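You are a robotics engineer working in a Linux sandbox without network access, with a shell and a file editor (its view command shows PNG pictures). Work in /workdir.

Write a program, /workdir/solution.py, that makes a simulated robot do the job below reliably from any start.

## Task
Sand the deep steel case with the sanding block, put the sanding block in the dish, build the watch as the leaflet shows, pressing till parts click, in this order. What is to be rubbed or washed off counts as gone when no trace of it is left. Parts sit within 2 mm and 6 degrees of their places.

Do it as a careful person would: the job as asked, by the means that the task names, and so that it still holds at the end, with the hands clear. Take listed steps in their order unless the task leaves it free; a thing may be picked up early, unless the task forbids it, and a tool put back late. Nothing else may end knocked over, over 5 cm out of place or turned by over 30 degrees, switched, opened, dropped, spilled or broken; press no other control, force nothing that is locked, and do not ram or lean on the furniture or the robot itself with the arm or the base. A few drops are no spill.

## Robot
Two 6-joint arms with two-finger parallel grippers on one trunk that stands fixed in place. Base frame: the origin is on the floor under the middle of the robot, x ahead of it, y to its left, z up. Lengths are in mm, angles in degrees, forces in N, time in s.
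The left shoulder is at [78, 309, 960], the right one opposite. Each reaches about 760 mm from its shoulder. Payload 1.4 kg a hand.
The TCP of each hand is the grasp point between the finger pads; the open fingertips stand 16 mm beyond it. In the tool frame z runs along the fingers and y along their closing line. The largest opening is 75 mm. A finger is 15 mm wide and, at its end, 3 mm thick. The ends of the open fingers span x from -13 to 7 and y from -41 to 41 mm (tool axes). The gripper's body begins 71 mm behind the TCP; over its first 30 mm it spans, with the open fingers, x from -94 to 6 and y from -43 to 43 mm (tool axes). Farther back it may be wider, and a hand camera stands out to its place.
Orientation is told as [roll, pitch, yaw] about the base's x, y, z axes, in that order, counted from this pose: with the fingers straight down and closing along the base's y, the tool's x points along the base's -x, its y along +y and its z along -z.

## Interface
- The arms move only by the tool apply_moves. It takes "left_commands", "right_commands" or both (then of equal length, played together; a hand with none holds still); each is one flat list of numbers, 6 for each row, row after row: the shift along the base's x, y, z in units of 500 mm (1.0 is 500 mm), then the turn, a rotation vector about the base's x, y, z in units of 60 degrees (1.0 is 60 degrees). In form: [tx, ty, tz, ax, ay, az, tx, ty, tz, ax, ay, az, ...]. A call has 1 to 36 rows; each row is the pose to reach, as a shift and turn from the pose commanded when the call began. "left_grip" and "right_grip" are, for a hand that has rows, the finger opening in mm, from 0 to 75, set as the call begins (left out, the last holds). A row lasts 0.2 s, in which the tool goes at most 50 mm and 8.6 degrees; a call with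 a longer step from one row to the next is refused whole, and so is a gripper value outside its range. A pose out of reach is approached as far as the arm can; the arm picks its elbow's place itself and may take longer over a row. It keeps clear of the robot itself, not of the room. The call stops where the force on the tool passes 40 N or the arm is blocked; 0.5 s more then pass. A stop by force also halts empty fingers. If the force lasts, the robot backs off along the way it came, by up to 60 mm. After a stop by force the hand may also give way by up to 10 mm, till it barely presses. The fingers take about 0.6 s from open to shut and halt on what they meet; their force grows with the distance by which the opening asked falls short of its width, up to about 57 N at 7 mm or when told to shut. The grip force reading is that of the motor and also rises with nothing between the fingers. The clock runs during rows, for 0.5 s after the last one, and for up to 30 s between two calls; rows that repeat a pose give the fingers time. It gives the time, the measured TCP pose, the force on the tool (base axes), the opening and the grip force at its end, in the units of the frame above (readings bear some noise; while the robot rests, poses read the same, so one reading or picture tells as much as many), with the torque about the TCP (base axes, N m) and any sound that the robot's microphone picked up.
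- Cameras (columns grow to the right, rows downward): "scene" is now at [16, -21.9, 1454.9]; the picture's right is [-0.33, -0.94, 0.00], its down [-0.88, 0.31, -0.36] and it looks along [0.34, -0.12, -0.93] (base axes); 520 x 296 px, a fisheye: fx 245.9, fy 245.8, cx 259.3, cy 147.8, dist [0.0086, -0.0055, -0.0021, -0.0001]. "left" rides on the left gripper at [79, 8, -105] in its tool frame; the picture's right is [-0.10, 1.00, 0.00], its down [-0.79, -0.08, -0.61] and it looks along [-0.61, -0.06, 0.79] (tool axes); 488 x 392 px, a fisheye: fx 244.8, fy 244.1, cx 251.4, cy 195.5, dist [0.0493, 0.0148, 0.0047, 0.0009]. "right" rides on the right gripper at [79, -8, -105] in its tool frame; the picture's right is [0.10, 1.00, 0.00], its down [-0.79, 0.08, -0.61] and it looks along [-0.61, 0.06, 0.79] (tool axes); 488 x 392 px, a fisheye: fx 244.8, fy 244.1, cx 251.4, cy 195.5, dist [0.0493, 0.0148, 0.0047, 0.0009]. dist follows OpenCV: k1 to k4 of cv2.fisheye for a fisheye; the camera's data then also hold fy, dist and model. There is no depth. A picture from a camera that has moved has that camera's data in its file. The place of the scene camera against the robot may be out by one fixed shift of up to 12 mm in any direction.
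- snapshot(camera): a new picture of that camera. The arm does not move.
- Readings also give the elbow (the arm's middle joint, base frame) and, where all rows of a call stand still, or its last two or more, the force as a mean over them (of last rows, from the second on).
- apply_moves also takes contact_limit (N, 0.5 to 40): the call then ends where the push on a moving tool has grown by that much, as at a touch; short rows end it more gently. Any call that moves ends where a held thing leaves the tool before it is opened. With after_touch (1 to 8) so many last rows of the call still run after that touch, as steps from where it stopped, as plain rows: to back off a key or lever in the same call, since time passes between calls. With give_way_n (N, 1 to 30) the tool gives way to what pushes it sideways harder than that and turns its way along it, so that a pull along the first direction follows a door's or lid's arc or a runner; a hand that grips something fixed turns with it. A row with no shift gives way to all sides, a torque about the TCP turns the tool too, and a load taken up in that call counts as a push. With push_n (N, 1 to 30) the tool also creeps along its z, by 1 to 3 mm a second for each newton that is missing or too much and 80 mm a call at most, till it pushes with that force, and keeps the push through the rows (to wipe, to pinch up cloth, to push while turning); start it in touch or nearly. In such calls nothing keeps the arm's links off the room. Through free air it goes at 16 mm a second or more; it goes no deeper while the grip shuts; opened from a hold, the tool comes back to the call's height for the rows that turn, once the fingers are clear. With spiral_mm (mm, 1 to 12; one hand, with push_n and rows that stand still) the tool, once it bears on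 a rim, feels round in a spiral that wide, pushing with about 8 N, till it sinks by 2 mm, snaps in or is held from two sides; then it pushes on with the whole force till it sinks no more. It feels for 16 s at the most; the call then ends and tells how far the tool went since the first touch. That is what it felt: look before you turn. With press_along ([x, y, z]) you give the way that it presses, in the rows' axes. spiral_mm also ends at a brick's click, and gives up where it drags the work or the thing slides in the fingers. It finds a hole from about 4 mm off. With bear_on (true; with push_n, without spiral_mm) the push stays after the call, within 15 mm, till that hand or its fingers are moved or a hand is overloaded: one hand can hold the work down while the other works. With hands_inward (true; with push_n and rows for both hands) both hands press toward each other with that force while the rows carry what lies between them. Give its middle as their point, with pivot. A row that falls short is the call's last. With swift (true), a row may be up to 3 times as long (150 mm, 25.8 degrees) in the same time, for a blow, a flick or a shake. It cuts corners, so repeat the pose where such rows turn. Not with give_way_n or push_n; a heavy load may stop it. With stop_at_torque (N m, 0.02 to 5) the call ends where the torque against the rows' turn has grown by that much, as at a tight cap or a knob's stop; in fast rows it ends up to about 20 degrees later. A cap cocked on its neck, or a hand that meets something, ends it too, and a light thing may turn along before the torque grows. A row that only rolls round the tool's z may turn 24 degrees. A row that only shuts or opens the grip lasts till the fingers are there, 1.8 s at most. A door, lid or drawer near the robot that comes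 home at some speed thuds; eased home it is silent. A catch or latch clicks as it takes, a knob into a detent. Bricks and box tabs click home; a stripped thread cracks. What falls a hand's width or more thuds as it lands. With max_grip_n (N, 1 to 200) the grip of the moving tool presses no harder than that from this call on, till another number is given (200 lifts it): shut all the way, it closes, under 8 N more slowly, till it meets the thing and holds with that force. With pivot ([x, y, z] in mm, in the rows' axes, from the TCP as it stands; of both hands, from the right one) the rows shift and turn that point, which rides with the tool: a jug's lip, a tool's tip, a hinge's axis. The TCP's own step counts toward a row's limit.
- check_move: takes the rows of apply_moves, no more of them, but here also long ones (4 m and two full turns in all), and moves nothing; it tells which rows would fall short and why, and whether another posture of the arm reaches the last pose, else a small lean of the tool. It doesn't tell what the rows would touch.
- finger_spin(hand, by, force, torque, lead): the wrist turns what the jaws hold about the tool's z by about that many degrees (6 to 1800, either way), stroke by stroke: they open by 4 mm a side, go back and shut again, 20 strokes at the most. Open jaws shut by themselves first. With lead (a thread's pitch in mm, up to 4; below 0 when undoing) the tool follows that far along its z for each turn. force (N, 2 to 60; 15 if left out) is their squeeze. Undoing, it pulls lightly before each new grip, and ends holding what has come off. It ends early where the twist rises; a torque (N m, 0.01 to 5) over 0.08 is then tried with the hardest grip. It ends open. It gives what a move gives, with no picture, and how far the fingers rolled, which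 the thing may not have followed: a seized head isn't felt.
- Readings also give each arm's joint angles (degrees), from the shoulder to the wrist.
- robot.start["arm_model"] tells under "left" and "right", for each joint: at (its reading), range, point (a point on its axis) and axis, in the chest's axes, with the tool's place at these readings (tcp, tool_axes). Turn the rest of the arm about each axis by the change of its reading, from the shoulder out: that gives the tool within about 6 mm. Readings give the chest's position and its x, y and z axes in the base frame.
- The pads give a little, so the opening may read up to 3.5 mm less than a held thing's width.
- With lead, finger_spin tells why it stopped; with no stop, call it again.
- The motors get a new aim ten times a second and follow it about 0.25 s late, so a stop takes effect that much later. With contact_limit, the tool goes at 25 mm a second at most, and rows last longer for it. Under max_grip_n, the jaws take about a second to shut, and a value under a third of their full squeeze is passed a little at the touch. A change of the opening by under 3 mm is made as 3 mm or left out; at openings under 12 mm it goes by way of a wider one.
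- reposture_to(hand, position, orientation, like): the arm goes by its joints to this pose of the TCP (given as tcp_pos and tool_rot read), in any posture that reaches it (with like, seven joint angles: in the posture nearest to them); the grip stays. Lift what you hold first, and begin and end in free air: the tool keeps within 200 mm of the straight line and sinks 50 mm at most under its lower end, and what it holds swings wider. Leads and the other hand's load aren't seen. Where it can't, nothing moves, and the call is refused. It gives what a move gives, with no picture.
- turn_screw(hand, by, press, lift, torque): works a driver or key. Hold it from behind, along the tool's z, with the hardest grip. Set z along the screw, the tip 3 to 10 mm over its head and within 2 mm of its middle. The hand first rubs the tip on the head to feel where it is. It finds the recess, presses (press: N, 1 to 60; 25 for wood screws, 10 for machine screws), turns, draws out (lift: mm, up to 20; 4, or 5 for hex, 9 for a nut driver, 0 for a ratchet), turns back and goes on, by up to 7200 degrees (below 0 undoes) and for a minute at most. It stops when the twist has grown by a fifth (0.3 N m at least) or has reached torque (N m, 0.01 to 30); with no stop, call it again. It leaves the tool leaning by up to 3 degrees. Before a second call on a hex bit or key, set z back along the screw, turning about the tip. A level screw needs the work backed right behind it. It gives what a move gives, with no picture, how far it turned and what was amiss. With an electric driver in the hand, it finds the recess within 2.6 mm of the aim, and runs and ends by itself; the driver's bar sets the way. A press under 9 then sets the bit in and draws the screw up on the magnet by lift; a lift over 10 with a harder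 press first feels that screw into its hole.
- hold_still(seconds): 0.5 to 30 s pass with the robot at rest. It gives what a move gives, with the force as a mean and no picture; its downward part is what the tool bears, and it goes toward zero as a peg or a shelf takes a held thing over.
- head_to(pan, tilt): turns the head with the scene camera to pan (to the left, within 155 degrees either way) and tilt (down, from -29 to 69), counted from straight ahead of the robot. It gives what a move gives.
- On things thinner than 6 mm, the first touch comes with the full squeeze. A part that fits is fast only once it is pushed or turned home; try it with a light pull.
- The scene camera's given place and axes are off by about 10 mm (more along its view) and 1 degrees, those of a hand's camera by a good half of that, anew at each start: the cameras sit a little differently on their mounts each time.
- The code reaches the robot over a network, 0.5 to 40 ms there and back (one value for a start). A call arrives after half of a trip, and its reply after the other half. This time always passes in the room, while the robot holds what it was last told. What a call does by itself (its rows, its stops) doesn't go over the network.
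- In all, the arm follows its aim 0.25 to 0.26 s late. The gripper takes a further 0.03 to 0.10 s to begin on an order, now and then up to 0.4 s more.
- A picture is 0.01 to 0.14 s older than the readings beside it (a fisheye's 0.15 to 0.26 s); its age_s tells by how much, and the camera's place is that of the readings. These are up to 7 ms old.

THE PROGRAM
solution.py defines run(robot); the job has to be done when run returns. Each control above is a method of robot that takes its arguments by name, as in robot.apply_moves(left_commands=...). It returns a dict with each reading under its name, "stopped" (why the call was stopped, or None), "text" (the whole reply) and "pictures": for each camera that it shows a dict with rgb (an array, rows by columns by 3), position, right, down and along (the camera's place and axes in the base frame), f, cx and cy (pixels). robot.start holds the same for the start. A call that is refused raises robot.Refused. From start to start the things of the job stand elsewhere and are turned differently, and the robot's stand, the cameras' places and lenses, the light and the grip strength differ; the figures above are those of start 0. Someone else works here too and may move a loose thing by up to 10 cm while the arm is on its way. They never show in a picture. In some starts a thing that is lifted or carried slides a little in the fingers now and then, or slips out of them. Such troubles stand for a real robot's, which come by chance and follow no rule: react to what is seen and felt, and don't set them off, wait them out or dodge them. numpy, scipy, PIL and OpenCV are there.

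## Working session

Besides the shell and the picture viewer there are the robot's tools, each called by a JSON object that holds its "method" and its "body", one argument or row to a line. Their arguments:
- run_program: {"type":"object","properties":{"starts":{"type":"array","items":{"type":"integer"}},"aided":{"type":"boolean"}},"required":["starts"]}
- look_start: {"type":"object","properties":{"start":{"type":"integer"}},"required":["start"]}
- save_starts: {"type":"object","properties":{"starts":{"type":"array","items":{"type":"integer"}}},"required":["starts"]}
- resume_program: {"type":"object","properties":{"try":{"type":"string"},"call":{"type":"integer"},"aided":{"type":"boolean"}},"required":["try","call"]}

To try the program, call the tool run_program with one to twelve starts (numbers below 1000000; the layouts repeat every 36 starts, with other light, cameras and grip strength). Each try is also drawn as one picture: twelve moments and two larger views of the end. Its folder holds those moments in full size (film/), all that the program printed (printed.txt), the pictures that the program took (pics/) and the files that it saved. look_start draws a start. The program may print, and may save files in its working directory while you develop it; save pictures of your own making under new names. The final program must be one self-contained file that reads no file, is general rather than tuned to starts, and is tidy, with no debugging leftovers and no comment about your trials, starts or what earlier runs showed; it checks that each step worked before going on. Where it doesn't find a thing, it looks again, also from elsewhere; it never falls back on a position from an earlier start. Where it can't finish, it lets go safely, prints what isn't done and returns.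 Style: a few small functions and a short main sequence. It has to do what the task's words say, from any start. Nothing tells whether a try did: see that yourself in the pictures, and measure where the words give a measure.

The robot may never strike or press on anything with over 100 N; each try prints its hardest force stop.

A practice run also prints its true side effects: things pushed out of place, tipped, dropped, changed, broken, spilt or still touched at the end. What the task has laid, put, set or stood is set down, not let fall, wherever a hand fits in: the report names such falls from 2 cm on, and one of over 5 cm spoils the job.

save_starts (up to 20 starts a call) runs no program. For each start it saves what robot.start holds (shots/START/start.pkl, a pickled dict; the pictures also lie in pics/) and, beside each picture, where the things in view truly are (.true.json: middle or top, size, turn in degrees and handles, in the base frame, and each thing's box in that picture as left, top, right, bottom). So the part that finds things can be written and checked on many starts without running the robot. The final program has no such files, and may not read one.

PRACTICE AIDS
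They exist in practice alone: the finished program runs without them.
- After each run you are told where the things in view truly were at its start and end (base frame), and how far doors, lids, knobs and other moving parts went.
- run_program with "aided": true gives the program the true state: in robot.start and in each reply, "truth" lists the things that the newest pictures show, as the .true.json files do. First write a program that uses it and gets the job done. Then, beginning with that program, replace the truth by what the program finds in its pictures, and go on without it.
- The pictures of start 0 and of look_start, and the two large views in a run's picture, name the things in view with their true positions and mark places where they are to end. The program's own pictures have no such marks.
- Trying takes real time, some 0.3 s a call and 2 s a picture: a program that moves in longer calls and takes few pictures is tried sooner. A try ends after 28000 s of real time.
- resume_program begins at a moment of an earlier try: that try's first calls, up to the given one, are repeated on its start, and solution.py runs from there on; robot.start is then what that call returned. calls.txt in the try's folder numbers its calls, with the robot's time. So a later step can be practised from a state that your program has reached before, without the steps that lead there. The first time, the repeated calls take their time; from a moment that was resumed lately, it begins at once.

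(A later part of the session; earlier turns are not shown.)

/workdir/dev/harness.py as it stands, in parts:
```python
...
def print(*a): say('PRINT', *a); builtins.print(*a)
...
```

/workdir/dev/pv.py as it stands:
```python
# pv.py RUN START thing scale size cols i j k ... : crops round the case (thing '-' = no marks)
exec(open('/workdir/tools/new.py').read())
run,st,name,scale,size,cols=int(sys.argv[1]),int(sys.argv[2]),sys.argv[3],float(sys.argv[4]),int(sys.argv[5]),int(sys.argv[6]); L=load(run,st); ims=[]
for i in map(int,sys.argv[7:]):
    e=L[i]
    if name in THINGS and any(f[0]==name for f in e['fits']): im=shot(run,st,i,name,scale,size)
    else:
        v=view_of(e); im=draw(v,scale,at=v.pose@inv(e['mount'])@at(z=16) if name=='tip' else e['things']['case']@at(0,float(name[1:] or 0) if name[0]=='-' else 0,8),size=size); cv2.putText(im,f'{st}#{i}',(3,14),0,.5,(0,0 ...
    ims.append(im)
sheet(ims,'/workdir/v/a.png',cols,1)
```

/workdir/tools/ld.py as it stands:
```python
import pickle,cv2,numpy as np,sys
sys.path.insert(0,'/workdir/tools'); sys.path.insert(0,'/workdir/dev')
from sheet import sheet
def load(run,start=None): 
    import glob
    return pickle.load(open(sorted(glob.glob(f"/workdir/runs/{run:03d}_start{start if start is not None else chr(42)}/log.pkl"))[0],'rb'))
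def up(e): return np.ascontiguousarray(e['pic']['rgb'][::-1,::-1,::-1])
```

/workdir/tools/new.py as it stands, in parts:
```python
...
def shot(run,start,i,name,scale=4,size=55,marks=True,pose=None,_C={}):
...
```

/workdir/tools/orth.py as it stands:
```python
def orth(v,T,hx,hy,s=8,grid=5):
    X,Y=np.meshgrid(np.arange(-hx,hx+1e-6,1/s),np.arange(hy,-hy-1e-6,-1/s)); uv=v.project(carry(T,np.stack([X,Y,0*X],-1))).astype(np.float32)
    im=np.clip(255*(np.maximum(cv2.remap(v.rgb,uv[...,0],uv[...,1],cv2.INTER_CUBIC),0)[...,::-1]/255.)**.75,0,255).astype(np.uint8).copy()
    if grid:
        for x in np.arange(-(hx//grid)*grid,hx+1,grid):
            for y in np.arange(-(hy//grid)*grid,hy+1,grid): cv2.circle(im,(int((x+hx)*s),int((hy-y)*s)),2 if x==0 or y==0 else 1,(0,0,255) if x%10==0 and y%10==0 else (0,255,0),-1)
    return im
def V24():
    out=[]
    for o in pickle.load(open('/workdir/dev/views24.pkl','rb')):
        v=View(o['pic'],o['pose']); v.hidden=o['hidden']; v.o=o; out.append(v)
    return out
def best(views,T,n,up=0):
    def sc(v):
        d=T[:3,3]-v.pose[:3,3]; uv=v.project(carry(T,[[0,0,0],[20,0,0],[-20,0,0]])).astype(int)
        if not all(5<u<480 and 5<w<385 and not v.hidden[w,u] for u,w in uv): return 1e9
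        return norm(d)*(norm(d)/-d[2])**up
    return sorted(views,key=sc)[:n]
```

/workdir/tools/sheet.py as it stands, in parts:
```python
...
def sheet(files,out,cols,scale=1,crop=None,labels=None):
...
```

```bash
cd /workdir && ./lg 056 292 'STEP 9' 60; cat tools/new.py
```

```text
 530 STEP 9 @349
 530 > fit_strap buckle strap @349
 530 > straighten buckle strap @349
 534.5 look #56 right (20.7 0.1 55 y-0.1 t13.6) holder 0.97 shift [0.9 0.1 0.9]
 534.5 case (0.3 0 21.7 y-0.2 t0.0) T[2 0 22..33 y-90 t0] E[0.3 0 -0.4 -0.2d]
 534.5 > take buckle strap [0 3.5 3.5 7 7] [] @354
 534.5 route buckle strap right tool (-130.7 -182.8 29.1 y6.6 t4.2) lean -6 goal 0 cpu 0.2
 549 detect buckle strap ok #57 0.56 q 0.60 next [] (-123.4 -183.9 14.9 y-172.8 t10.4) T[-165 -188 -2..28 y7 t27] E[-0.6 -1.4 -3.7 0.2d]
 549 look #57 right (-130.3 -182 45.5 y6.4 t4.2) holder 0.97 shift [0 0.7 0.1]
 549 detect buckle strap any ok #57 0.58 q 0.62 next [0.36] (-123.4 -184.1 15.1 y-173.2 t12.0) T[-165 -188 -2..28 y7 t27] E[-0.5 -1.4 -4.7 -0.2d]
 549 route buckle strap right tool (-133.1 -184.6 32.3 y6.8 t6.2) lean -6 goal 0 cpu 0.2
 557.2 arrive [0.5 -0.1 3.3] F [-0.1, -0.2, 3.8]
 562.6 arrive [0.2 -0.1 3.4] F [-1.5, -0.4, 2.0]
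 563.7 detect strap rest ok #58 0.83 q 1.00 next [] (-116 -206.9 0.2 y89.4 t0.8) T[-114 -206 0..17 y-90 t0] E[-2.3 -0.8 0.7 -0.6d]
 563.7 detect tail strap ok #58 0.49 q 0.21 next [] (-92.4 -149.2 17.2 y-91 t0.8) T[-92 -205 17..21 y-90 t0] E[-1.6 -0.9 0.7 -1.0d]
 563.7 detect buckle strap ok #58 0.55 q 0.60 next [] (-123.4 -183.8 14.7 y-172.5 t10.8) T[-165 -188 -2..28 y7 t27] E[-0.5 -1.5 -4.3 0.5d]
 563.7 look #58 right (-131.3 -185.1 19.9 y6.6 t6.4) holder 0.99 shift [0 0 0]
 569.6 arrive [-0.2 -0.1 3.1] F [-2.7, 0.3, 3.0]
 570.8 detect strap rest ok #59 0.83 q 1.00 next [] (-115.9 -207 -0.1 y89.4 t0.8) T[-114 -206 0..17 y-90 t0] E[-2.2 -1 0.4 -0.6d]
 570.8 detect tail strap ok #59 0.49 q 0.20 next [] (-92.1 -149.4 16.9 y-91.2 t0.9) T[-92 -205 17..21 y-90 t0] E[-1.5 -1 0.5 -1.2d]
 570.8 detect buckle strap ok #59 0.55 q 0.60 next [] (-123.2 -183.9 13.5 y-172.5 t10.1) T[-165 -188 -2..28 y7 t27] E[-0.4 -1.6 -4.9 0.5d]
 570.8 look #59 right (-131.6 -184.8 19.3 y7.2 t5.1) holder 0.95 shift [0.1 0 0.1]
 576.4 arrive [0.5 -0.2 4.1] F [-1.0, 0.7, 3.0]
 577.5 detect strap rest ok #60 0.83 q 1.00 next [] (-115.8 -206.9 -0.1 y89.4 t0.8) T[-114 -206 0..17 y-90 t0] E[-2.1 -0.8 0.4 -0.6d]
 577.5 detect tail strap ok #60 0.50 q 0.21 next [] (-92.1 -149.3 16.9 y-91.2 t0.9) T[-92 -205 17..21 y-90 t0] E[-1.5 -1 0.5 -1.2d]
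 577.5 detect buckle strap ok #60 0.53 q 0.57 next [] (-123.3 -183.7 13.5 y-172.5 t10.3) T[-165 -188 -2..28 y7 t27] E[-0.5 -1.4 -5.1 0.5d]
 577.5 look #60 right (-130.7 -185 19.2 y7.4 t4.3) holder 0.95 shift [0 0 0]
 583.1 grip 0 -> 8.1 drift [1 -0.9 1.6]
 584.4 grip 31.5 -> 31.3 drift [0.2 0 0.7]
 584.4 > search buckle strap @385
 592 look #61 right (-171.9 -188.1 125.2 y0.3 t7.9) holder 0.92 shift [-0.1 0.7 -0.3]
 592 detect parts board any ok #61 0.47 q 0.99 next [] (-108.3 194.9 0.5 y87.5 t0.2) T[-106 197 0..19 y-93 t0] E[-2.5 -2.1 1 0.5d]
 592 detect strap rest any ok #61 0.74 q 0.92 next [0.41] (-115.8 -203.7 0.5 y89.4 t1.1) T[-114 -203 0..17 y-91 t0] E[-2.1 -0.7 1 0.4d]
 592 detect dish any ok #61 0.64 q 1.00 next [] (10.9 -225.8 -0.2 y90.2 t0.6) T[10 -225 0..14 y-90 t0] E[0.7 -0.8 0 0.2d]
 592 detect buckle strap any ok #61 0.61 q 0.66 next [0.43] (-124.2 -180.9 14.5 y-171 t10.1) T[-166 -187 -2..28 y9 t29] E[-0.3 -0.7 -3.9 -0.0d]
 592 ! take Trouble('the fingers missed the buckle strap')
 592 ! fit_strap Trouble('the fingers missed the buckle strap')
 592 PRINT the fingers missed the buckle strap
 592 > fit_strap buckle strap @391
 592 > straighten buckle strap @391
 596.2 regain [0 0.2 0] 4.2
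 608.6 look #62 right (22.5 -2.2 58.4 y0 t14.1) holder 0.96 shift [0.9 -1.9 0.2]
 608.6 case (0.2 0 21.7 y-0.2 t0.0) T[2 0 22..33 y-90 t0] E[0.2 0 -0.4 -0.2d]
 608.6 > take buckle strap [0 3.5 3.5 7 7] [] @397
 608.6 route buckle strap right tool (-171.1 -187.9 25.8 y9 t5.3) lean -15 goal 0 cpu 0.1
 623.1 detect buckle strap ok #63 0.49 q 0.57 next [] (-125.6 -182.7 15.5 y-170.9 t11.2) T[-166 -187 -2..28 y9 t29] E[-1.6 -2.6 -3.7 0.1d]
 623.1 look #63 right (-172.8 -187.7 46.1 y8.8 t5.5) holder 0.66 shift [-0.1 0.3 -0.1]
 623.1 detect buckle strap any ok #63 0.50 q 0.58 next [0.3] (-125.6 -182.9 15.9 y-171.4 t14.3) T[-166 -187 -2..28 y9 t29] E[-1.2 -2.5 -5.6 -0.4d]
 623.1 route buckle strap right tool (-173.2 -189.9 23.7 y8.6 t2.1) lean -15 goal 0 cpu 0.2
 630.8 arrive [0.3 0.5 0.1] F [-0.3, -0.4, 0.6]
 631.9 detect strap rest ok #64 0.67 q 0.91 next [] (-116.7 -204.2 0.8 y89.7 t1.1) T[-114 -203 0..17 y-91 t0] E[-3 -1.1 1.3 0.7d]
 631.9 detect buckle strap ok #64 0.36 q 0.48 next [] (-125 -180.7 14.4 y-170.5 t11.4) T[-166 -187 -2..28 y9 t29] E[-0.8 -1 -4.9 0.5d]
 631.9 look #64 right (-173 -190 7.8 y8.7 t2.0) holder 0.78 shift [0 0 0]
 639.6 grip 0 -> 9.9 drift [-0.1 -1.4 -3.9]
 640.9 grip 31.5 -> 31.9 drift [-1 0 0.4]
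 640.9 > search buckle strap @412
 650.3 look #65 right (-243.7 -117.2 126.2 y0.1 t7.9) holder 0.94 shift [0.1 -0.2 -0]
 650.3 detect parts board any ok #65 0.59 q 1.00 next [0.25] (-107.1 196.8 1.4 y87.1 t0.5) T[-106 197 0..19 y-93 t0] E[-1.4 -0.2 1.9 0.1d]
 650.3 detect strap rest any ok #65 0.64 q 0.91 next [0.36] (-115.1 -197.9 -0.7 y87.5 t0.3) T[-114 -198 0..17 y-92 t0] E[-1.4 0.1 -0.2 -0.5d]
 650.3 detect dish any ok #65 0.36 q 0.81 next [0.28] (11.3 -225 -0.3 y90.2 t0.6) T[10 -225 0..14 y-90 t0] E[1.1 0 -0.1 0.2d]
import sys,glob; sys.path.insert(0,'/workdir/tools')
from ld import *
for _f in sorted(glob.glob('/workdir/src/*.py')): exec(compile(open(_f).read(),_f,'exec'))
np.set_printoptions(linewidth=200,suppress=True)
def r1(x): return np.round(x,1)
def r2(x): return np.round(x,2)
exec(open('/workdir/tools/orth.py').read())
def table_gain(rgb):
    c=rgb[:200].reshape(-1,3).astype(float); c=c[c.sum(1)>150]; b=(c[:,2]-c[:,0])/c.sum(1); return TABLE_COLOUR/np.median(c[b>np.percentile(b,75)],0)
def V24():
    out=[]; G={}
    O=pickle.load(open('/workdir/dev/views24.pkl','rb'))
    for o in O: G.setdefault((o['start'],o['side']),[]).append(table_gain(o['pic']['rgb']))
    for o in O:
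        v=View(o['pic'],o['pose'],np.median(G[o['start'],o['side']],0)); v.hidden|=o['hidden']; v.o=o; out.append(v)
    return out
def mark(v,thing,pose,others=(),reach=2):
    e,_=v.visible_edges(thing,pose,others)
    if len(e)==0: return
    p,n,s=v.trace(e,pose,reach); q=v.project(carry(pose,e[:,:3])); v.marks=getattr(v,'marks',[])+[(q,(abs(((q-p)*n).sum(1))<.8)&(s>3))]
def draw(v,scale=3,crop=None,at=None,size=60):
    im=cv2.resize(np.clip(255*(v.rgb[...,::-1]/255.)**.75,0,255).astype(np.uint8),None,fx=scale,fy=scale,interpolation=cv2.INTER_CUBIC)
    for q,good in getattr(v,'marks',[]):
        for a,g in zip(q,good): cv2.circle(im,tuple(np.round((a+.5)*scale-.5).astype(int)),1 if scale>2.4 else 0,(0,255,0) if g else (0,0,255),-1)
    if at is not None:
        c=v.project(at[:3,3]); im=cv2.getRectSubPix(im,(int(2*size*scale),int(1.6*size*scale)),tuple(float(a) for a in np.round((c+.5)*scale-.5)))
    im=im[::-1,::-1]
    if crop: im=im[int(crop[1]*scale):int(crop[3]*scale),int(crop[0]*scale):int(crop[2]*scale)]
    return im.copy()
def tune(views,build,p0,sig={},free=None,rounds=(3,2,2),dflt=1.5):
    """fit shape parameters; each view has .T (thing pose), optional .others; free = per-view spread of the pose"""
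    keys=list(p0); x0=np.array([p0[k] for k in keys],float); x=x0.copy(); S=np.array([sig.get(k,dflt) for k in keys]); D=lambda x:dict(zip(keys,x))
    for v in views: v.d=np.zeros(6)
    P=lambda v,d:v.T@frame(turn(d[3:]),d[:3]); F=np.array(free if free else [1e-3]*6,float)**-2
    for reach in rounds:
        t=build(D(x)); ts=[build(D(x+1e-4*e)) for e in np.eye(len(x))]; dP=np.array([(u.edges[:,:3]-t.edges[:,:3])/1e-4 for u in ts])
        t.edges=np.c_[t.edges]; index={tuple(r):i for i,r in enumerate(t.edges)}; xb=x.copy(); obs=[]
        for v in views:
            e,_=v.visible_edges(t,P(v,v.d),getattr(v,'others',()))
            obs.append((np.array([index[tuple(r)] for r in e]),*v.trace(e,P(v,v.d),reach)) if len(e)>5 else None)
        for it in range(4):
            H=np.diag(S**-2.); g=(x-x0)/S**2; back=[]; R=[]; W=[]
            for v,o in zip(views,obs):
                if o is None: back.append(None); continue
                idx,uv,n,st=o; X=t.edges[idx,:3]+np.tensordot(x-xb,dP[:,idx],1); res=lambda X,d:((v.project(carry(P(v,d),X))-uv)*n).sum(1); r=res(X,v.d)
                Jp=np.array([(res(X+.01*d[idx],v.d)-r)/.01 for d in dP]).T; Jc=np.array([(res(X,v.d+1e-3*e)-r)/1e-3 for e in np.eye(6)]).T
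                w=np.clip(st/8,0,1)**2/(1+(4*r/reach)**2)**2*4/reach**2
                A=Jc.T@(w[:,None]*Jc)+np.diag(F); B=Jc.T@(w[:,None]*Jp); a=Jc.T@(w*r)+F*v.d; Ai=inv(A)
                H+=Jp.T@(w[:,None]*Jp)-B.T@Ai@B; g+=Jp.T@(w*r)-B.T@Ai@a; back.append((Ai,B,a)); R+=list(abs(r)); W+=list((abs(r)<.8)&(st>3))
            dx=-np.linalg.solve(H,g); x+=dx
            for v,b in zip(views,back):
                if b: v.d=v.d-b[0]@(b[2]+b[1]@dx)
    print(t.name,len(views),'med',r2(np.median(R)),'q',r2(np.mean(W)),' '.join(f'{k}={a:.2f}({b:.2f})' for k,a,b in zip(keys,x,np.sqrt(np.diag(inv(H))))))
    t=build(D(x))
    for v in views: v.marks=[]; v.fitted=P(v,v.d); mark(v,t,v.fitted,getattr(v,'others',()))
    return D(x)
NAMES={'holder':'deep steel case','case':'deep steel case','parts board':'watch parts board','dial':'dial movement','glass':'domed watch glass','bezel':'fluted bezel'}
def true_pose(name,T):
    t=T.get(NAMES.get(name,name))
    if t is None or 'centre' not in t: return None
    x,y,z=t['centre']; yaw=t.get('yaw',0); foot=t['foot_top_z'][0]
    if name=='holder': return at(x-2.2,y,740,0)
    if name=='case': return at(x,y,761.7,yaw+90)@at(-2.2)
    if name=='tail strap': return at(x,y,z-1.8,yaw)@at(-56.7)
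    if name=='buckle strap': return at(x,y,z-2,yaw+180)@at(-42.7)
    if name=='dial': return at(x,y,foot,yaw+90)
    return at(x,y,foot,yaw)
def merged(L):
    T={}
    for e in L: T.update(e['truth'])
    return T
def view_of(e,pose=None,balance=None):
    v=View(e['pic'],e['pose'] if pose is None else pose,e['balance'] if balance is None else balance,e.get('angles')); v.e=e
    for hull in hand_hulls(e['width'])[:-1]: v.hide(carry(v.pose@inv(e['mount']),hull))
    return v

_START0=pickle.load(open('/workdir/shots/0/start.pkl','rb'))
def fake_arm(side,mount):
    f=Arm.find_mount; Arm.find_mount=lambda s,p:mount
    a=Arm(type('R',(),{'start':_START0}),side); Arm.find_mount=f; return a

def all_things():
    T=[make_holder(),make_case(),*make_trays(),make_block(),*make_round_parts(),*make_straps()]
    return {t.name:t for t in T}
THINGS=all_things()
def last_fit(e,name,best=True):
    F=[f for f in e['fits'] if f[0]==name]; f=max(F,key=lambda f:f[3]) if best else F[-1]; return f
def shot(run,start,i,name,scale=4,size=55,marks=True,pose=None,_C={}):
    if (run,start) not in _C: _C[run,start]=load(run,start)
    e=_C[run,start][i]; f=last_fit(e,name) if pose is None else (name,pose,pose,0,e['pose']); v=view_of(e,f[4])
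    if marks:
        oth=[]
        for n,p in e['things'].items():
            if p is not None and n not in (name,'shelf'): t=all_things()[n]; t.pose=p; oth.append(t)
        mark(v,THINGS[name],f[2],oth)
    im=draw(v,scale,at=f[2]@at(*THINGS[name].corners.mean(0)),size=size); cv2.putText(im,f'{start}#{i} q{f[3]:.2f}',(3,14),0,.5,(0,0,255),1); return im

def fake_bench(holder):
    A=Arm; globals()['Arm']=lambda r,s:type('A',(),{'load':None,'side':s})()
    b=Bench(None); globals()['Arm']=A
    b.holder.pose=holder; b.case.pose=holder@at(z=CASE_FOOT); return b
MID = {'glass': 2.6, 'movement ring': 2.25, 'dial': 3.6, 'bezel': 3.5, 'sanding block': 11, 'dish': 7.2, 'parts board': 9.5, 'strap rest': 8.5}
def true_holder(L):
    c=next(e['truth']['deep steel case'] for e in L if 'deep steel case' in e['truth'])['centre']
    return np.array([round((c[0]-22)/50)*50+19.8, round(c[1]/50)*50, 740])
def err(name,pose,truth,H,H0):
    t=truth.get(NAMES.get(name,name))
    if t is None or 'centre' not in t or pose is None: return None
    mid=carry(pose,{'tail strap':(56.7,0,1.8),'buckle strap':(42.7,0,2),'case':(2.2,0,5.9)}.get(name,(0,0,MID.get(name,0))))
    dy=wrap(yaw_of(pose)-t.get('yaw',0)-{'dial':90,'case':90,'buckle strap':180}.get(name,0))
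    if name not in ('dial','tail strap','buckle strap'): dy=(dy+90)%180-90
    if name in ('glass','bezel','movement ring'): dy=0
    return np.r_[mid-H[:3,3]-(t['centre']-H0),dy]
```

```bash
cd /workdir && python3 dev/pv.py 056 292 'buckle strap' 3 75 3 57 61 63 65 67 68; ./lg 056 292 'look #65' 50 1 'detect parts\|detect dish\|detect strap rest' | cut -c1-170 | head -36
```

```text
 650.3 look #65 right (-243.7 -117.2 126.2 y0.1 t7.9) holder 0.94 shift [0.1 -0.2 -0]
 650.3 detect buckle strap any NO #65 0.32 q 0.63 next [0.26] (-68.2 -143.5 4.6 y-96.3 t30.6) T[-168 -188 0..35 y13 t92] E[96.6 1.9 -9.5 70.7d]
 653.4 regain [0.1 0 0] 3.1
 661.3 look #66 right (-125.8 -254.3 126.3 y-0.1 t8.2) holder 0.97 shift [0.3 1.4 0.4]
 661.3 detect buckle strap any NO #66 0.00 q 0.34 next [0] (-100 -229.3 21.4 y81.4 t0.2) T[-168 -188 0..35 y13 t92] E[74.2 0.9 6.2 -111.6d]
 664.7 regain [0 0 0] 3.4
 671.5 look #67 right (-244.3 -257.1 125.8 y-0.1 t7.9) holder 0.96 shift [0.1 0.1 0]
 671.5 detect buckle strap any NO #67 0.00 q 0.53 next [0] (-98.9 -258.2 21.1 y87.4 t0.6) T[-168 -188 0..35 y13 t92] E[70.9 -27.6 5.7 -105.6d]
 674.7 regain [0 0 0] 3.2
 682.9 look #68 right (-125.9 -117.6 127 y-0.2 t8.0) holder 0.99 shift [0.1 -0.9 -0.1]
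 682.9 detect buckle strap any NO #68 0.12 q 0.20 next [0] (-125.6 -189.8 14.1 y-170 t10.2) T[-168 -188 0..35 y13 t92] E[0.4 -9.2 -8.5 -3.0d]
 686.3 regain [0 0 0] 3.4
 691.6 look #69 right (-174.9 -186 125.7 y-0.1 t7.8) holder 0.93 shift [-0.2 0.5 -0.2]
 691.6 detect buckle strap any NO #69 0.00 q 0.20 next [0] (-103 -141.5 22.3 y-71.9 t0.1) T[-168 -188 0..35 y13 t92] E[78.1 5.9 7.3 95.1d]
 691.6 > survey @438
 695.1 regain [0 0 0] 3.5
 716.3 regain [-0.4 0.9 -2.4] 0.8
 717.4 look #70 left (-8.1 133.4 125.1 y-0.1 t20.0) holder 0.92 shift [1 2.1 -1.5]
 724.2 look #71 left (-86.5 189.8 123.5 y-0.1 t7.5) holder 0.95 shift [-1.1 -0.5 -0.8]
 731.2 look #72 left (-166.9 66.2 127.3 y14.8 t7.8) holder 0.97 shift [0.6 0.4 -0.4]
 755.6 look #73 right (-165.9 -131.3 126.7 y-0.1 t7.9) holder 1.00 shift [0.1 -0.4 0]
 763.4 look #74 right (-144.5 -299 126.8 y-0.4 t8.1) holder 0.95 shift [0.4 0.9 0.6]
 772.6 look #75 right (-14.2 -221.6 127.4 y0.1 t8.5) holder 0.98 shift [0.9 -1.1 -0.3]
 772.6 detect sanding block any ok #75 0.81 q 0.85 next [0.3] (10.6 -228.5 4.8 y59.5 t0.2) T[11 -227 4..26 y-120 t0] E[-0.6 -1.4 0.8 -0.5d]
 772.6 detect tail strap any ok #75 0.84 q 0.94 next [0.71] (-90.7 -143 17.6 y-92.4 t0.4) T[-92 -199 17..21 y-92 t0] E[-1.3 -0.6 0.7 -0.4d]
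 772.6 detect buckle strap any NO #72 0.30 q 0.36 next [0.28] (-199.3 -189.2 15.2 y1.9 t26.8) T[-168 -188 0..35 y13 t92] E[11.1 1.2 0.1 168.9d]
 772.6 ! search Trouble('the buckle strap is not to be seen')
 772.6 ! take Trouble('the buckle strap is not to be seen')
 772.6 ! fit_strap Trouble('the buckle strap is not to be seen')
 772.6 PRINT the buckle strap is not to be seen
 772.6 > fit_strap buckle strap @476
 772.6 > straighten buckle strap @476
 790.4 regain [-0.2 0 0] 17.8
 797.3 look #76 right (21.4 -2.2 61.1 y0.3 t14.0) holder 0.97 shift [0 -1 0.8]
 797.3 case (0.2 -0.1 21.7 y-0.3 t0.0) T[2 0 22..33 y-90 t0] E[0.2 -0.2 -0.4 -0.3d]
 797.3 > take buckle strap [0 3.5 3.5 7 7] [] @481
```

View /workdir/v/a.png

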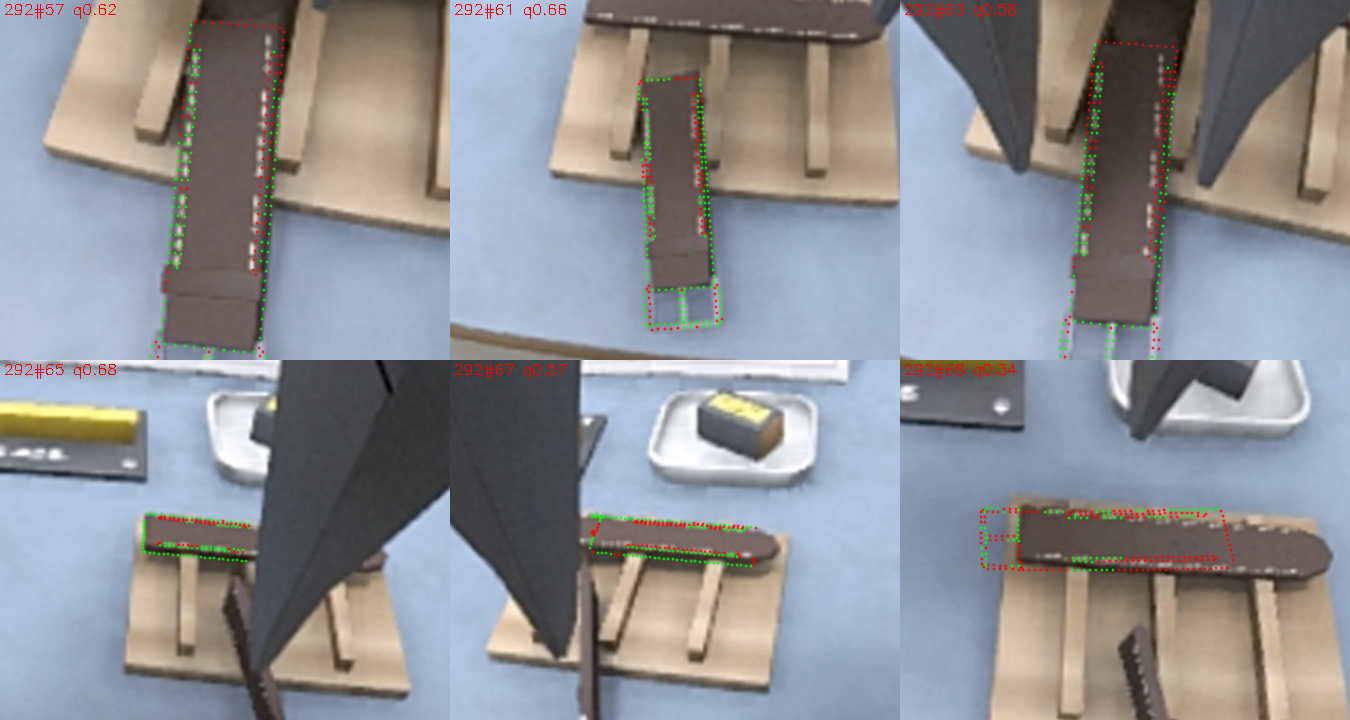

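```bash
cd /workdir && grep -n 'detect buckle\|detect strap rest' runs/056_start292/log.txt | head -8 | sed 's/  */ /g' | cut -c1-170; cat dev/k3.py; grep -i -A8 'strap' runs/056_start292/*.txt | grep -v log.txt | head -20; ls runs/056_start292; ls shots | tr '\n' ' '
```

```text
12: 100.6 detect strap rest any ok #6 0.75 q 0.91 next [0.38] (-115.4 -208.3 0.9 y89.7 t0.7) T[-114 -206 0..17 y-90 t0] E[-1.7 -2.3 1.4 -0.3d]
16: 100.6 detect buckle strap any ok #5 0.85 q 0.91 next [0.42] (-122.8 -184.5 15.6 y-173.5 t9.0) T[-165 -188 -2..28 y7 t27] E[-0.2 -1.6 -1.3 -0.5d]
217: 549.0 detect buckle strap ok #57 0.56 q 0.60 next [] (-123.4 -183.9 14.9 y-172.8 t10.4) T[-165 -188 -2..28 y7 t27] E[-0.6 -1.4 -3.7 0.2d]
219: 549.0 detect buckle strap any ok #57 0.58 q 0.62 next [0.36] (-123.4 -184.1 15.1 y-173.2 t12.0) T[-165 -188 -2..28 y7 t27] E[-0.5 -1.4 -4.7 -0.2d]
223: 563.7 detect strap rest ok #58 0.83 q 1.00 next [] (-116.0 -206.9 0.2 y89.4 t0.8) T[-114 -206 0..17 y-90 t0] E[-2.3 -0.8 0.7 -0.6d]
225: 563.7 detect buckle strap ok #58 0.55 q 0.60 next [] (-123.4 -183.8 14.7 y-172.5 t10.8) T[-165 -188 -2..28 y7 t27] E[-0.5 -1.5 -4.3 0.5d]
228: 570.8 detect strap rest ok #59 0.83 q 1.00 next [] (-115.9 -207.0 -0.1 y89.4 t0.8) T[-114 -206 0..17 y-90 t0] E[-2.2 -1.0 0.4 -0.6d]
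230: 570.8 detect buckle strap ok #59 0.55 q 0.60 next [] (-123.2 -183.9 13.5 y-172.5 t10.1) T[-165 -188 -2..28 y7 t27] E[-0.4 -1.6 -4.9 0.5d]
import sys; A=sys.argv[1:]; sys.argv=sys.argv[:1]
exec(open('/workdir/dev/o4.py').read())
np.set_printoptions(precision=0,suppress=True,linewidth=200)
for n in map(int,A):
    b,T=true_bench(n); s=b.buckle; print(n,'buckle',s.pose[:3,3],yaw_of(s.pose),tilt_of(s.pose), T['buckle strap']['tilt'])
    H=b.heights(s); W=s.width+9
    for arm in b.arms:
        rows=[]
        for g in s.grips:
            if abs(g[1,3])>0: continue
            for lean in LEANS:
                p=s.pose@g@fingertips(0,lean); a=arm.joints(p); room=arm.chain.room(a)
                if room<3: continue
                rd=arm.chain.forward(a)[0]; P=hand_points(W); ar=carry(rd,P); off=np.maximum(ar[:,0]-172,ar[:,2]-860).min(); pts=carry(p,P)
                hit=(H[0][cells(pts)]+TABLE-pts[:,2]).max()
                rows.append((off-3*max(hit,0),g[0,3],yaw_of(p),lean,room,off,hit,(rd-p)[0,3],pose_costs(arm,p[None],W,H)[0]))
        for r in sorted(rows,reverse=True)[:7]: print('  ',arm.side,'x %.0f yaw %.0f lean %.0f room %.0f off %.0f hit %.0f dx %.0f cost %.1f'%r[1:])
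--
--
--
--
--
--
--
--
--
--
runs/056_start292/printed.txt:the fingers missed the buckle strap
runs/056_start292/printed.txt:the buckle strap is not to be seen
runs/056_start292/printed.txt:the buckle strap is not to be seen
runs/056_start292/printed.txt:the buckle strap is not to be seen
runs/056_start292/printed.txt:the buckle strap is not to be seen
runs/056_start292/printed.txt:the buckle strap is not to be seen
runs/056_start292/printed.txt:the buckle strap is not to be seen
runs/056_start292/printed.txt:the buckle strap is not to be seen
runs/056_start292/printed.txt-CRASH RuntimeError: clock limit
calls.txt
film
film.png
log.pkl
log.txt
pics
printed.txt
solution.py
states.pkl
0 1 10 11 12 13 132 14 15 16 17 18 19 2 20 21 22 23 24 25 26 27 28 29 3 30 31 32 33 34 35 4 5 6 60 7 8 9 96 
```

```bash
cd /workdir && cat dev/o4.py | head -40; python3 - <<'E'
import json,glob
for n in range(36):
    T={}
    for f in glob.glob(f'/workdir/shots/{n}/pics/*.true.json'):
        d=json.load(open(f)); 
        for t in (d if isinstance(d,list) else d.get('things',d.get('truth',[]))): T[t['name']]=t
    o=[]
    for k in ('buckle strap','tail strap','strap rest'):
        t=T.get(k)
        o.append(f"{k[:4]} {t['centre'][0]:.0f},{t['centre'][1]:.0f} z{t['foot_top_z'][0]-740:.0f}..{t['foot_top_z'][1]-740:.0f} y{t.get('yaw'):.0f} t{t.get('tilt'):.0f}" if t and 'centre' in t else f'{k[:4]} -')
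    print(n,' | '.join(o))
E
```

```text
# offline planner test on the true layouts: which holds / relays the planner picks
__name__='x'; exec(open('/workdir/dev/prof.py').read()); from lay import layout
def true_bench(n):
    T=layout(n); f=Arm.find_mount; Arm.find_mount=lambda a,p:None
    b=Bench(type('R',(),{'start':_START0})); Arm.find_mount=f
    for t in b.things[1:]:
        t.pose=true_pose(t.name,T)
    for t in b.trays: 
        if t.pose is not None: t.pose=levelled(t.pose,TABLE)
    b.bare[:]=(GRID[...,0]>170)&(GRID[...,0]<b.holder.pose[0,3]+70)&(abs(GRID[...,1])<400)&(cv2.dilate(height_map(b.others(None)),np.ones((3,3)))==0)
    for t in b.straps:
        if t.pose is not None: t.pose=resting(t,t.pose,height_map([o for o in b.others(t) if o not in b.straps]))
    return b,T
def tell(b,thing,places,extra=0.,then=()):
    try:
        arm,hold,goal=route(b,thing,places,extra,then); tool=thing.pose@hold; lean=-np.degrees(np.arcsin(hold[2,0]))
        c=pose_costs(arm,tool[None],thing.width+9,b.heights(thing))[0]
        if not isinstance(goal,int): return f'{arm.side[0]} l{lean:.0f} c{c:.0f} RELAY'
        return f'{arm.side[0]} l{lean:.0f} x{carry(hold,TIP)[0]:.0f} c{c:.0f} e{arm.joints(tool)[2]:.0f}/{arm.joints(places[goal]@hold)[2]:.0f}'
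    except Trouble as t: return 'NONE'
if len(sys.argv)>1:
  for n in (range(36) if sys.argv[1]=='all' else map(int,sys.argv[1:])):
    b,T=true_bench(n); C=b.case.pose; rolls=np.array([0,7,-7,14,-14]); out=[]
    miss=[t.name for t in b.things if t.pose is None]
    if b.block.pose is not None:
        F=C@at(x=10)@ON_RIM; later=[*F]+([] if b.dish.pose is None else [b.dish.pose@IN_DISH]); rad=lambda q:(ON_RIM[q,:,:2,0]@polar(1,QUARTERS[q]))**2
        out.append('blk '+tell(b,b.block,F[0],rad(0),later))
        try:
            arm,hold,_=route(b,b.block,F[0],rad(0),later); H=b.heights(b.block)
            cs=[pose_costs(arm,L@hold,33,H)+(rad(q) if q<4 else 0) for q,L in enumerate(later)]
            out[-1]+=' '+' '.join(f'{c.min():.0f}@{c.argmin()*30%180}' for c in cs)
        except Trouble: pass
    for s in b.straps:
        if s.pose is not None: out.append(f'{s.name[:4]} t{tilt_of(s.pose):.0f}/{T[s.name]["tilt"]} '+tell(b,s,C@at(z=s.drop)@s.seat@np.array([frame(turn([r,0,0])) for r in rolls]),abs(rolls)/2))
    print(n,np.round(C[:2,3]).astype(int),' | '.join(out),miss or '')
0 buck 493,-167 z0..4 y-165 t0 | tail 463,-286 z17..21 y-111 t0 | stra 442,-279 z0..17 y-111 t0
1 buck 259,-229 z17..21 y-101 t0 | tail 314,-246 z17..21 y-89 t0 | stra 292,-247 z0..17 y-89 t0
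2 buck 348,-33 z0..4 y80 t0 | tail 428,-255 z17..21 y-87 t0 | stra 406,-257 z0..17 y-87 t0
3 buck 451,-238 z0..15 y-69 t7 | tail 457,-152 z17..21 y-77 t0 | stra 436,-158 z0..17 y-77 t0
4 buck 355,-288 z-2..28 y7 t27 | tail 428,-305 z17..21 y-90 t0 | stra 406,-306 z0..17 y-90 t0
5 buck 247,-89 z0..4 y179 t0 | tail 312,-166 z17..21 y-94 t0 | stra 290,-166 z0..17 y-94 t0
6 buck 237,-81 z0..17 y96 t10 | tail 322,-91 z17..21 y-122 t0 | stra 303,-81 z0..17 y-122 t0
7 buck 339,-326 z0..4 y-86 t0 | tail 440,-309 z17..21 y-81 t0 | stra 418,-313 z0..17 y-81 t0
8 buck 383,-67 z0..4 y-80 t0 | tail 355,-251 z17..21 y-83 t0 | stra 334,-255 z0..17 y-83 t0
9 buck 427,-199 z0..4 y97 t0 | tail 362,-67 z17..21 y-111 t0 | stra 341,-60 z0..17 y-111 t0
10 buck 330,-105 z8..12 y5 t0 | tail 391,-152 z17..21 y-82 t0 | stra 369,-156 z0..17 y-82 t0
11 buck 367,-204 z17..21 y-69 t0 | tail 404,-238 z17..21 y-102 t0 | stra 382,-234 z0..17 y-102 t0
12 buck 305,-131 z17..21 y-32 t0 | tail 362,-152 z17..21 y-79 t0 | stra 341,-157 z0..17 y-79 t0
13 buck 419,-332 z0..4 y-97 t0 | tail 374,-263 z17..21 y-90 t0 | stra 352,-264 z0..17 y-89 t0
14 buck 435,-121 z6..10 y-50 t0 | tail 366,-200 z17..21 y-83 t0 | stra 344,-203 z0..17 y-83 t0
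15 buck 372,36 z0..4 y164 t0 | tail 373,-201 z17..21 y-79 t0 | stra 351,-207 z0..17 y-79 t0
16 buck 303,-333 z0..4 y-177 t0 | tail 392,-186 z17..21 y-89 t0 | stra 370,-187 z0..17 y-89 t0
17 buck 466,-45 z0..4 y-137 t0 | tail 467,-240 z17..21 y-64 t0 | stra 448,-251 z0..17 y-64 t0
18 buck 303,-244 z0..4 y73 t0 | tail 370,-294 z17..21 y-107 t0 | stra 349,-288 z0..17 y-107 t0
19 buck 481,-12 z0..4 y128 t0 | tail 455,-183 z17..21 y-81 t0 | stra 434,-188 z0..17 y-81 t0
20 buck 481,-122 z4..19 y-131 t8 | tail 369,-174 z17..21 y-83 t0 | stra 348,-178 z0..17 y-83 t0
21 buck 404,-157 z0..4 y-108 t0 | tail 471,-279 z17..21 y-103 t0 | stra 449,-276 z0..17 y-103 t0
22 buck 404,-131 z-2..31 y11 t19 | tail 475,-106 z17..21 y-63 t0 | stra 455,-117 z0..17 y-63 t0
23 buck 496,-202 z4..21 y37 t11 | tail 386,-137 z17..21 y-93 t0 | stra 364,-136 z0..17 y-93 t0
24 buck 321,-181 z0..4 y14 t0 | tail 347,-25 z17..21 y-92 t0 | stra 325,-25 z0..17 y-92 t0
25 buck 342,-31 z0..4 y118 t0 | tail 410,-175 z17..21 y-99 t0 | stra 388,-173 z0..17 y-99 t0
26 buck 308,-23 z0..4 y-2 t0 | tail 369,-161 z17..21 y-75 t0 | stra 348,-168 z0..17 y-75 t0
27 buck 451,-55 z0..4 y-179 t0 | tail 457,-155 z17..21 y-95 t0 | stra 435,-154 z0..17 y-95 t0
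28 buck 401,-140 z0..4 y-82 t0 | tail 408,-245 z17..21 y-76 t0 | stra 387,-252 z0..17 y-76 t0
29 buck 461,-130 z14..18 y-173 t0 | tail 343,-136 z17..21 y-90 t0 | stra 321,-137 z0..17 y-90 t0
30 buck 436,-19 z0..4 y-89 t0 | tail 426,-171 z17..21 y-64 t0 | stra 406,-182 z0..17 y-64 t0
31 buck 262,28 z0..31 y125 t18 | tail 331,-18 z17..21 y-88 t0 | stra 309,-20 z0..17 y-88 t0
32 buck 217,-399 z0..4 y179 t0 | tail 316,-329 z17..21 y-101 t0 | stra 294,-325 z0..17 y-101 t0
33 buck 381,-145 z-2..19 y90 t44 | tail 312,-162 z17..21 y-95 t0 | stra 290,-162 z0..17 y-95 t0
34 buck 375,-335 z0..4 y27 t0 | tail 358,-176 z17..21 y-73 t0 | stra 337,-184 z0..17 y-73 t0
35 buck 316,-74 z0..4 y-111 t0 | tail 413,-167 z17..21 y-88 t0 | stra 391,-169 z0..17 y-88 t0
```

```bash
cd /workdir && for d in runs/*_start*; do s=${d##*start}; k=$((s%36)); if [ $k = 4 -o $k = 33 -o $k = 22 -o $k = 31 ]; then if grep -q 'take buckle' $d/log.txt 2>/dev/null; then echo "== $d ($k)"; grep -A40 'take buckle' $d/log.txt | grep 'route buckle\|detect buckle\|grip\|load q\|PRINT' | head -7 | sed 's/  */ /g' | cut -c1-200; fi; fi; done | tail -60
```

```text
== runs/056_start292 (4)
 534.5 route buckle strap right tool (-130.7 -182.8 29.1 y6.6 t4.2) lean -6 goal 0 cpu 0.2
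 549.0 detect buckle strap ok #57 0.56 q 0.60 next [] (-123.4 -183.9 14.9 y-172.8 t10.4) T[-165 -188 -2..28 y7 t27] E[-0.6 -1.4 -3.7 0.2d]
 549.0 detect buckle strap any ok #57 0.58 q 0.62 next [0.36] (-123.4 -184.1 15.1 y-173.2 t12.0) T[-165 -188 -2..28 y7 t27] E[-0.5 -1.4 -4.7 -0.2d]
 549.0 route buckle strap right tool (-133.1 -184.6 32.3 y6.8 t6.2) lean -6 goal 0 cpu 0.2
 563.7 detect buckle strap ok #58 0.55 q 0.60 next [] (-123.4 -183.8 14.7 y-172.5 t10.8) T[-165 -188 -2..28 y7 t27] E[-0.5 -1.5 -4.3 0.5d]
 570.8 detect buckle strap ok #59 0.55 q 0.60 next [] (-123.2 -183.9 13.5 y-172.5 t10.1) T[-165 -188 -2..28 y7 t27] E[-0.4 -1.6 -4.9 0.5d]
 577.5 detect buckle strap ok #60 0.53 q 0.57 next [] (-123.3 -183.7 13.5 y-172.5 t10.3) T[-165 -188 -2..28 y7 t27] E[-0.5 -1.4 -5.1 0.5d]
```

```bash
cd /workdir && for d in runs/*_start*; do s=${d##*start}; k=$((s%36)); if [ $k = 4 -o $k = 33 -o $k = 22 -o $k = 31 -o $k = 23 -o $k = 6 -o $k = 20 -o $k = 3 ]; then if grep -q 'detect buckle' $d/log.txt 2>/dev/null; then echo "$d ($k) $(grep 'detect buckle' $d/log.txt | head -1 | sed 's/  */ /g' | cut -c1-160)"; fi; fi; done; cat dev/g4.py | head -30; cat dev/prof.py | head
```

```text
runs/032_start3 (3)  89.5 detect buckle strap any ok #0 0.53 q 0.88 next [0.47] (-104.1 -324.3 -1.0 y111.3 t10.0) T[-119 -288 0..15 y-69 t7] E[-0.6 2.5 1.3 0.3d]
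runs/032_start4 (4)  88.5 detect buckle strap any ok #5 0.74 q 0.36 next [0.41] (-122.9 -186.8 21.5 y-176.9 t25.5) T[-165 -188 -2..28 y7 t27] E[-0.5 -2.9 4.4 -3.9d]
runs/032_start6 (6)  93.9 detect buckle strap any ok #5 0.82 q 0.87 next [0.58] (-183.1 -139.4 1.0 y-82.7 t11.1) T[-183 -181 0..17 y96 t10] E[4.0 -0.4 0.0 1.3d]
runs/033_start150 (6)  93.8 detect buckle strap any ok #5 0.77 q 0.84 next [0.53] (-184.8 -137.3 3.0 y-83.6 t11.9) T[-183 -181 0..17 y96 t10] E[1.5 1.9 3.1 0.4d]
runs/034_start186 (6)  91.0 detect buckle strap any ok #5 0.77 q 0.83 next [0.55] (-184.4 -137.3 2.7 y-83.9 t12.4) T[-183 -181 0..17 y96 t10] E[1.6 1.8 3.0 0.1d]
runs/035_start220 (4)  84.4 detect buckle strap any ok #5 0.71 q 0.81 next [0.46] (-123.2 -183.7 17.3 y-173.6 t10.5) T[-165 -188 -2..28 y7 t27] E[-0.5 -0.8 -0.9 -0.6d]
runs/035_start222 (6)  92.8 detect buckle strap any ok #5 0.79 q 0.85 next [0.54] (-183.6 -138.6 2.0 y-83.5 t13.0) T[-183 -181 0..17 y96 t10] E[2.6 0.7 2.8 0.5d]
runs/035_start239 (23)  96.9 detect buckle strap any ok #7 0.55 q 0.68 next [0.41] (58.1 -177.6 5.9 y-144.0 t11.0) T[26 -202 4..21 y37 t11] E[-1.5 -1.3 1.1 -1.0d]
runs/035_start249 (33)  90.6 detect buckle strap any ok #7 0.79 q 0.65 next [0.56] (-37.6 -151.9 7.8 y-90.8 t38.5) T[-39 -195 -2..19 y90 t44] E[0.3 0.3 -0.8 -0.8d]
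runs/036_start249 (33)  90.9 detect buckle strap any ok #7 0.81 q 0.68 next [0.61] (-37.9 -152.0 8.2 y-91.0 t38.2) T[-39 -195 -2..19 y90 t44] E[0.0 0.3 -0.6 -1.0d]
runs/037_start249 (33)  90.9 detect buckle strap any ok #7 0.77 q 0.57 next [0.58] (-37.4 -151.9 7.6 y-91.0 t39.4) T[-39 -195 -2..19 y90 t44] E[0.3 0.4 -1.1 -1.0d]
runs/039_start249 (33)  90.6 detect buckle strap any ok #7 0.76 q 0.82 next [0.6] (-37.9 -152.0 8.5 y-90.7 t39.1) T[-39 -195 -2..19 y90 t44] E[-0.4 0.3 0.5 -0.7d]
runs/040_start258 (6)  93.2 detect buckle strap any ok #5 0.82 q 0.87 next [0.55] (-184.5 -137.6 3.2 y-83.8 t11.6) T[-183 -181 0..17 y96 t10] E[1.7 1.6 3.5 0.2d]
runs/042_start291 (3)  91.0 detect buckle strap any ok #7 0.58 q 0.61 next [0.44] (-103.7 -330.0 -1.4 y110.8 t10.5) T[-119 -288 0..15 y-69 t7] E[0.2 -3.1 1.3 -0.2d]
runs/042_start311 (23)  98.0 detect buckle strap any ok #7 0.50 q 0.58 next [0.38] (58.6 -178.2 4.5 y-143.7 t12.0) T[26 -203 4..21 y37 t11] E[-0.9 -1.1 -1.1 -0.7d]
runs/052_start291 (3)  91.1 detect buckle strap any ok #6 0.59 q 0.69 next [0.46] (-102.9 -332.3 -0.8 y112.1 t8.7) T[-119 -288 0..15 y-69 t7] E[0.0 -5.5 0.6 1.1d]
runs/052_start294 (6)  91.2 detect buckle strap any ok #5 0.78 q 0.84 next [0.53] (-185.5 -137.7 2.3 y-84.0 t11.9) T[-183 -181 0..17 y96 t10] E[0.6 1.5 2.8 0.0d]
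runs/055_start291 (3)  94.5 detect buckle strap any ok #6 0.58 q 0.72 next [0.44] (-102.8 -331.7 -1.0 y111.2 t7.6) T[-119 -288 0..15 y-69 t7] E[0.6 -4.5 -0.5 0.2d]
runs/055_start294 (6)  98.4 detect buckle strap any ok #5 0.76 q 0.82 next [0.53] (-185.3 -137.9 2.2 y-83.8 t13.3) T[-183 -181 0..17 y96 t10] E[0.5 1.5 3.2 0.2d]
runs/056_start291 (3)  105.8 detect buckle strap any ok #6 0.61 q 0.69 next [0.45] (-103.1 -331.6 -1.0 y112.1 t10.5) T[-119 -288 0..15 y-69 t7] E[-0.3 -5.1 1.6 1.1d]
runs/056_start292 (4)  100.6 detect buckle strap any ok #5 0.85 q 0.91 next [0.42] (-122.8 -184.5 15.6 y-173.5 t9.0) T[-165 -188 -2..28 y7 t27] E[-0.2 -1.6 -1.3 -0.5d]
exec(open('/workdir/tools/new.py').read())
def state_bench(run,start,step):
    R=[s for s in pickle.load(open(f'/workdir/runs/{run:03d}_start{start}/states.pkl','rb')) if s['step']==step][0]
    f=Arm.find_mount; Arm.find_mount=lambda a,p:None
    b=Bench(type('R',(),{'start':{**_START0,**R['start']}})); Arm.find_mount=f
    T={t.name:t for t in b.things}
    for n,d in R['things'].items(): vars(T[n]).update(d)
    for a,d in zip(b.arms,R['arms']): vars(a).update(d); a.load=a.load and T[a.load]
    b.parts=[T[n] for n in R['loose']]; b.bare=np.unpackbits(R['bare'])[:b.bare.size].reshape(b.bare.shape); b.active=next((a for a in b.arms if a.side==R['active']),None)
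    return b
if __name__=='__main__':
    b=state_bench(41,260,7); L=load(41,260); g=b.glass; print(r1(b.case.pose[:3,3]))
    places=b.case.pose@at(z=2)@turns(g.seat); H=b.heights(g)
    for arm in b.arms:
        for lean in LEANS:
            hold=g.grips[0]@fingertips(0,lean); P=(b.case.pose@at(z=2)@turns(g.seat,15))@hold; Q=g.pose@np.array(g.grips)@fingertips(0,lean)
            f=lambda P:' '.join('  .' if c>99 else f'{c:3.0f}' for c in pose_costs(arm,P,48,H))
            print(arm.side[0],f'{lean:3d}',f(P),'|',f(Q))
exec(open('/workdir/tools/new.py').read())
import time,cProfile,pstats,resource
def bench_at(run,st,step):
    S=[s for s in pickle.load(open(f'/workdir/runs/{run:03d}_start{st}/states.pkl','rb')) if s['step']==step][0]
    f=Arm.find_mount; Arm.find_mount=lambda a,p:None
    b=Bench(type('R',(),{'start':{**_START0,**S['start']}})); Arm.find_mount=f
    T={t.name:t for t in b.things}
    for n,d in S['things'].items(): vars(T[n]).update(d)
    for a,d in zip(b.arms,S['arms']): vars(a).update(d); a.load=a.load and T[a.load]
    b.parts=[T[n] for n in S['loose']]; b.bare=np.unpackbits(S['bare'])[:b.bare.size].reshape(b.bare.shape); return b
```

```bash
cd /workdir && cat > dev/s1.py <<'E'
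exec(open('/workdir/tools/new.py').read())
ims=[shot(39,249,i,'buckle strap',3,75) for i in (7,)]+[shot(56,292,5,'buckle strap',3,75)]
L=load(39,249); p=L[8]['things']['buckle strap'] if len(L)>8 else None
for i in (5,6):
    ims.append(shot(39,249,i,'buckle strap',3,75,marks=False,pose=p))
import json
for n in (22,31):
    im=cv2.imread(f'/workdir/shots/{n}/pics/000_scene.png'); d=json.load(open(f'/workdir/shots/{n}/pics/000_scene.true.json'))
    t=[t for t in (d if isinstance(d,list) else d.get('things',d.get('truth'))) if t['name']=='buckle strap'][0]; b=t['box']; c=((b[0]+b[2])/2,(b[1]+b[3])/2)
    ims.append(cv2.resize(cv2.getRectSubPix(im,(75,60),c),None,fx=6,fy=6,interpolation=cv2.INTER_CUBIC))
sheet(ims,'/workdir/v/a.png',3,1)
E
python3 dev/s1.py
```

```text
(no output)
```

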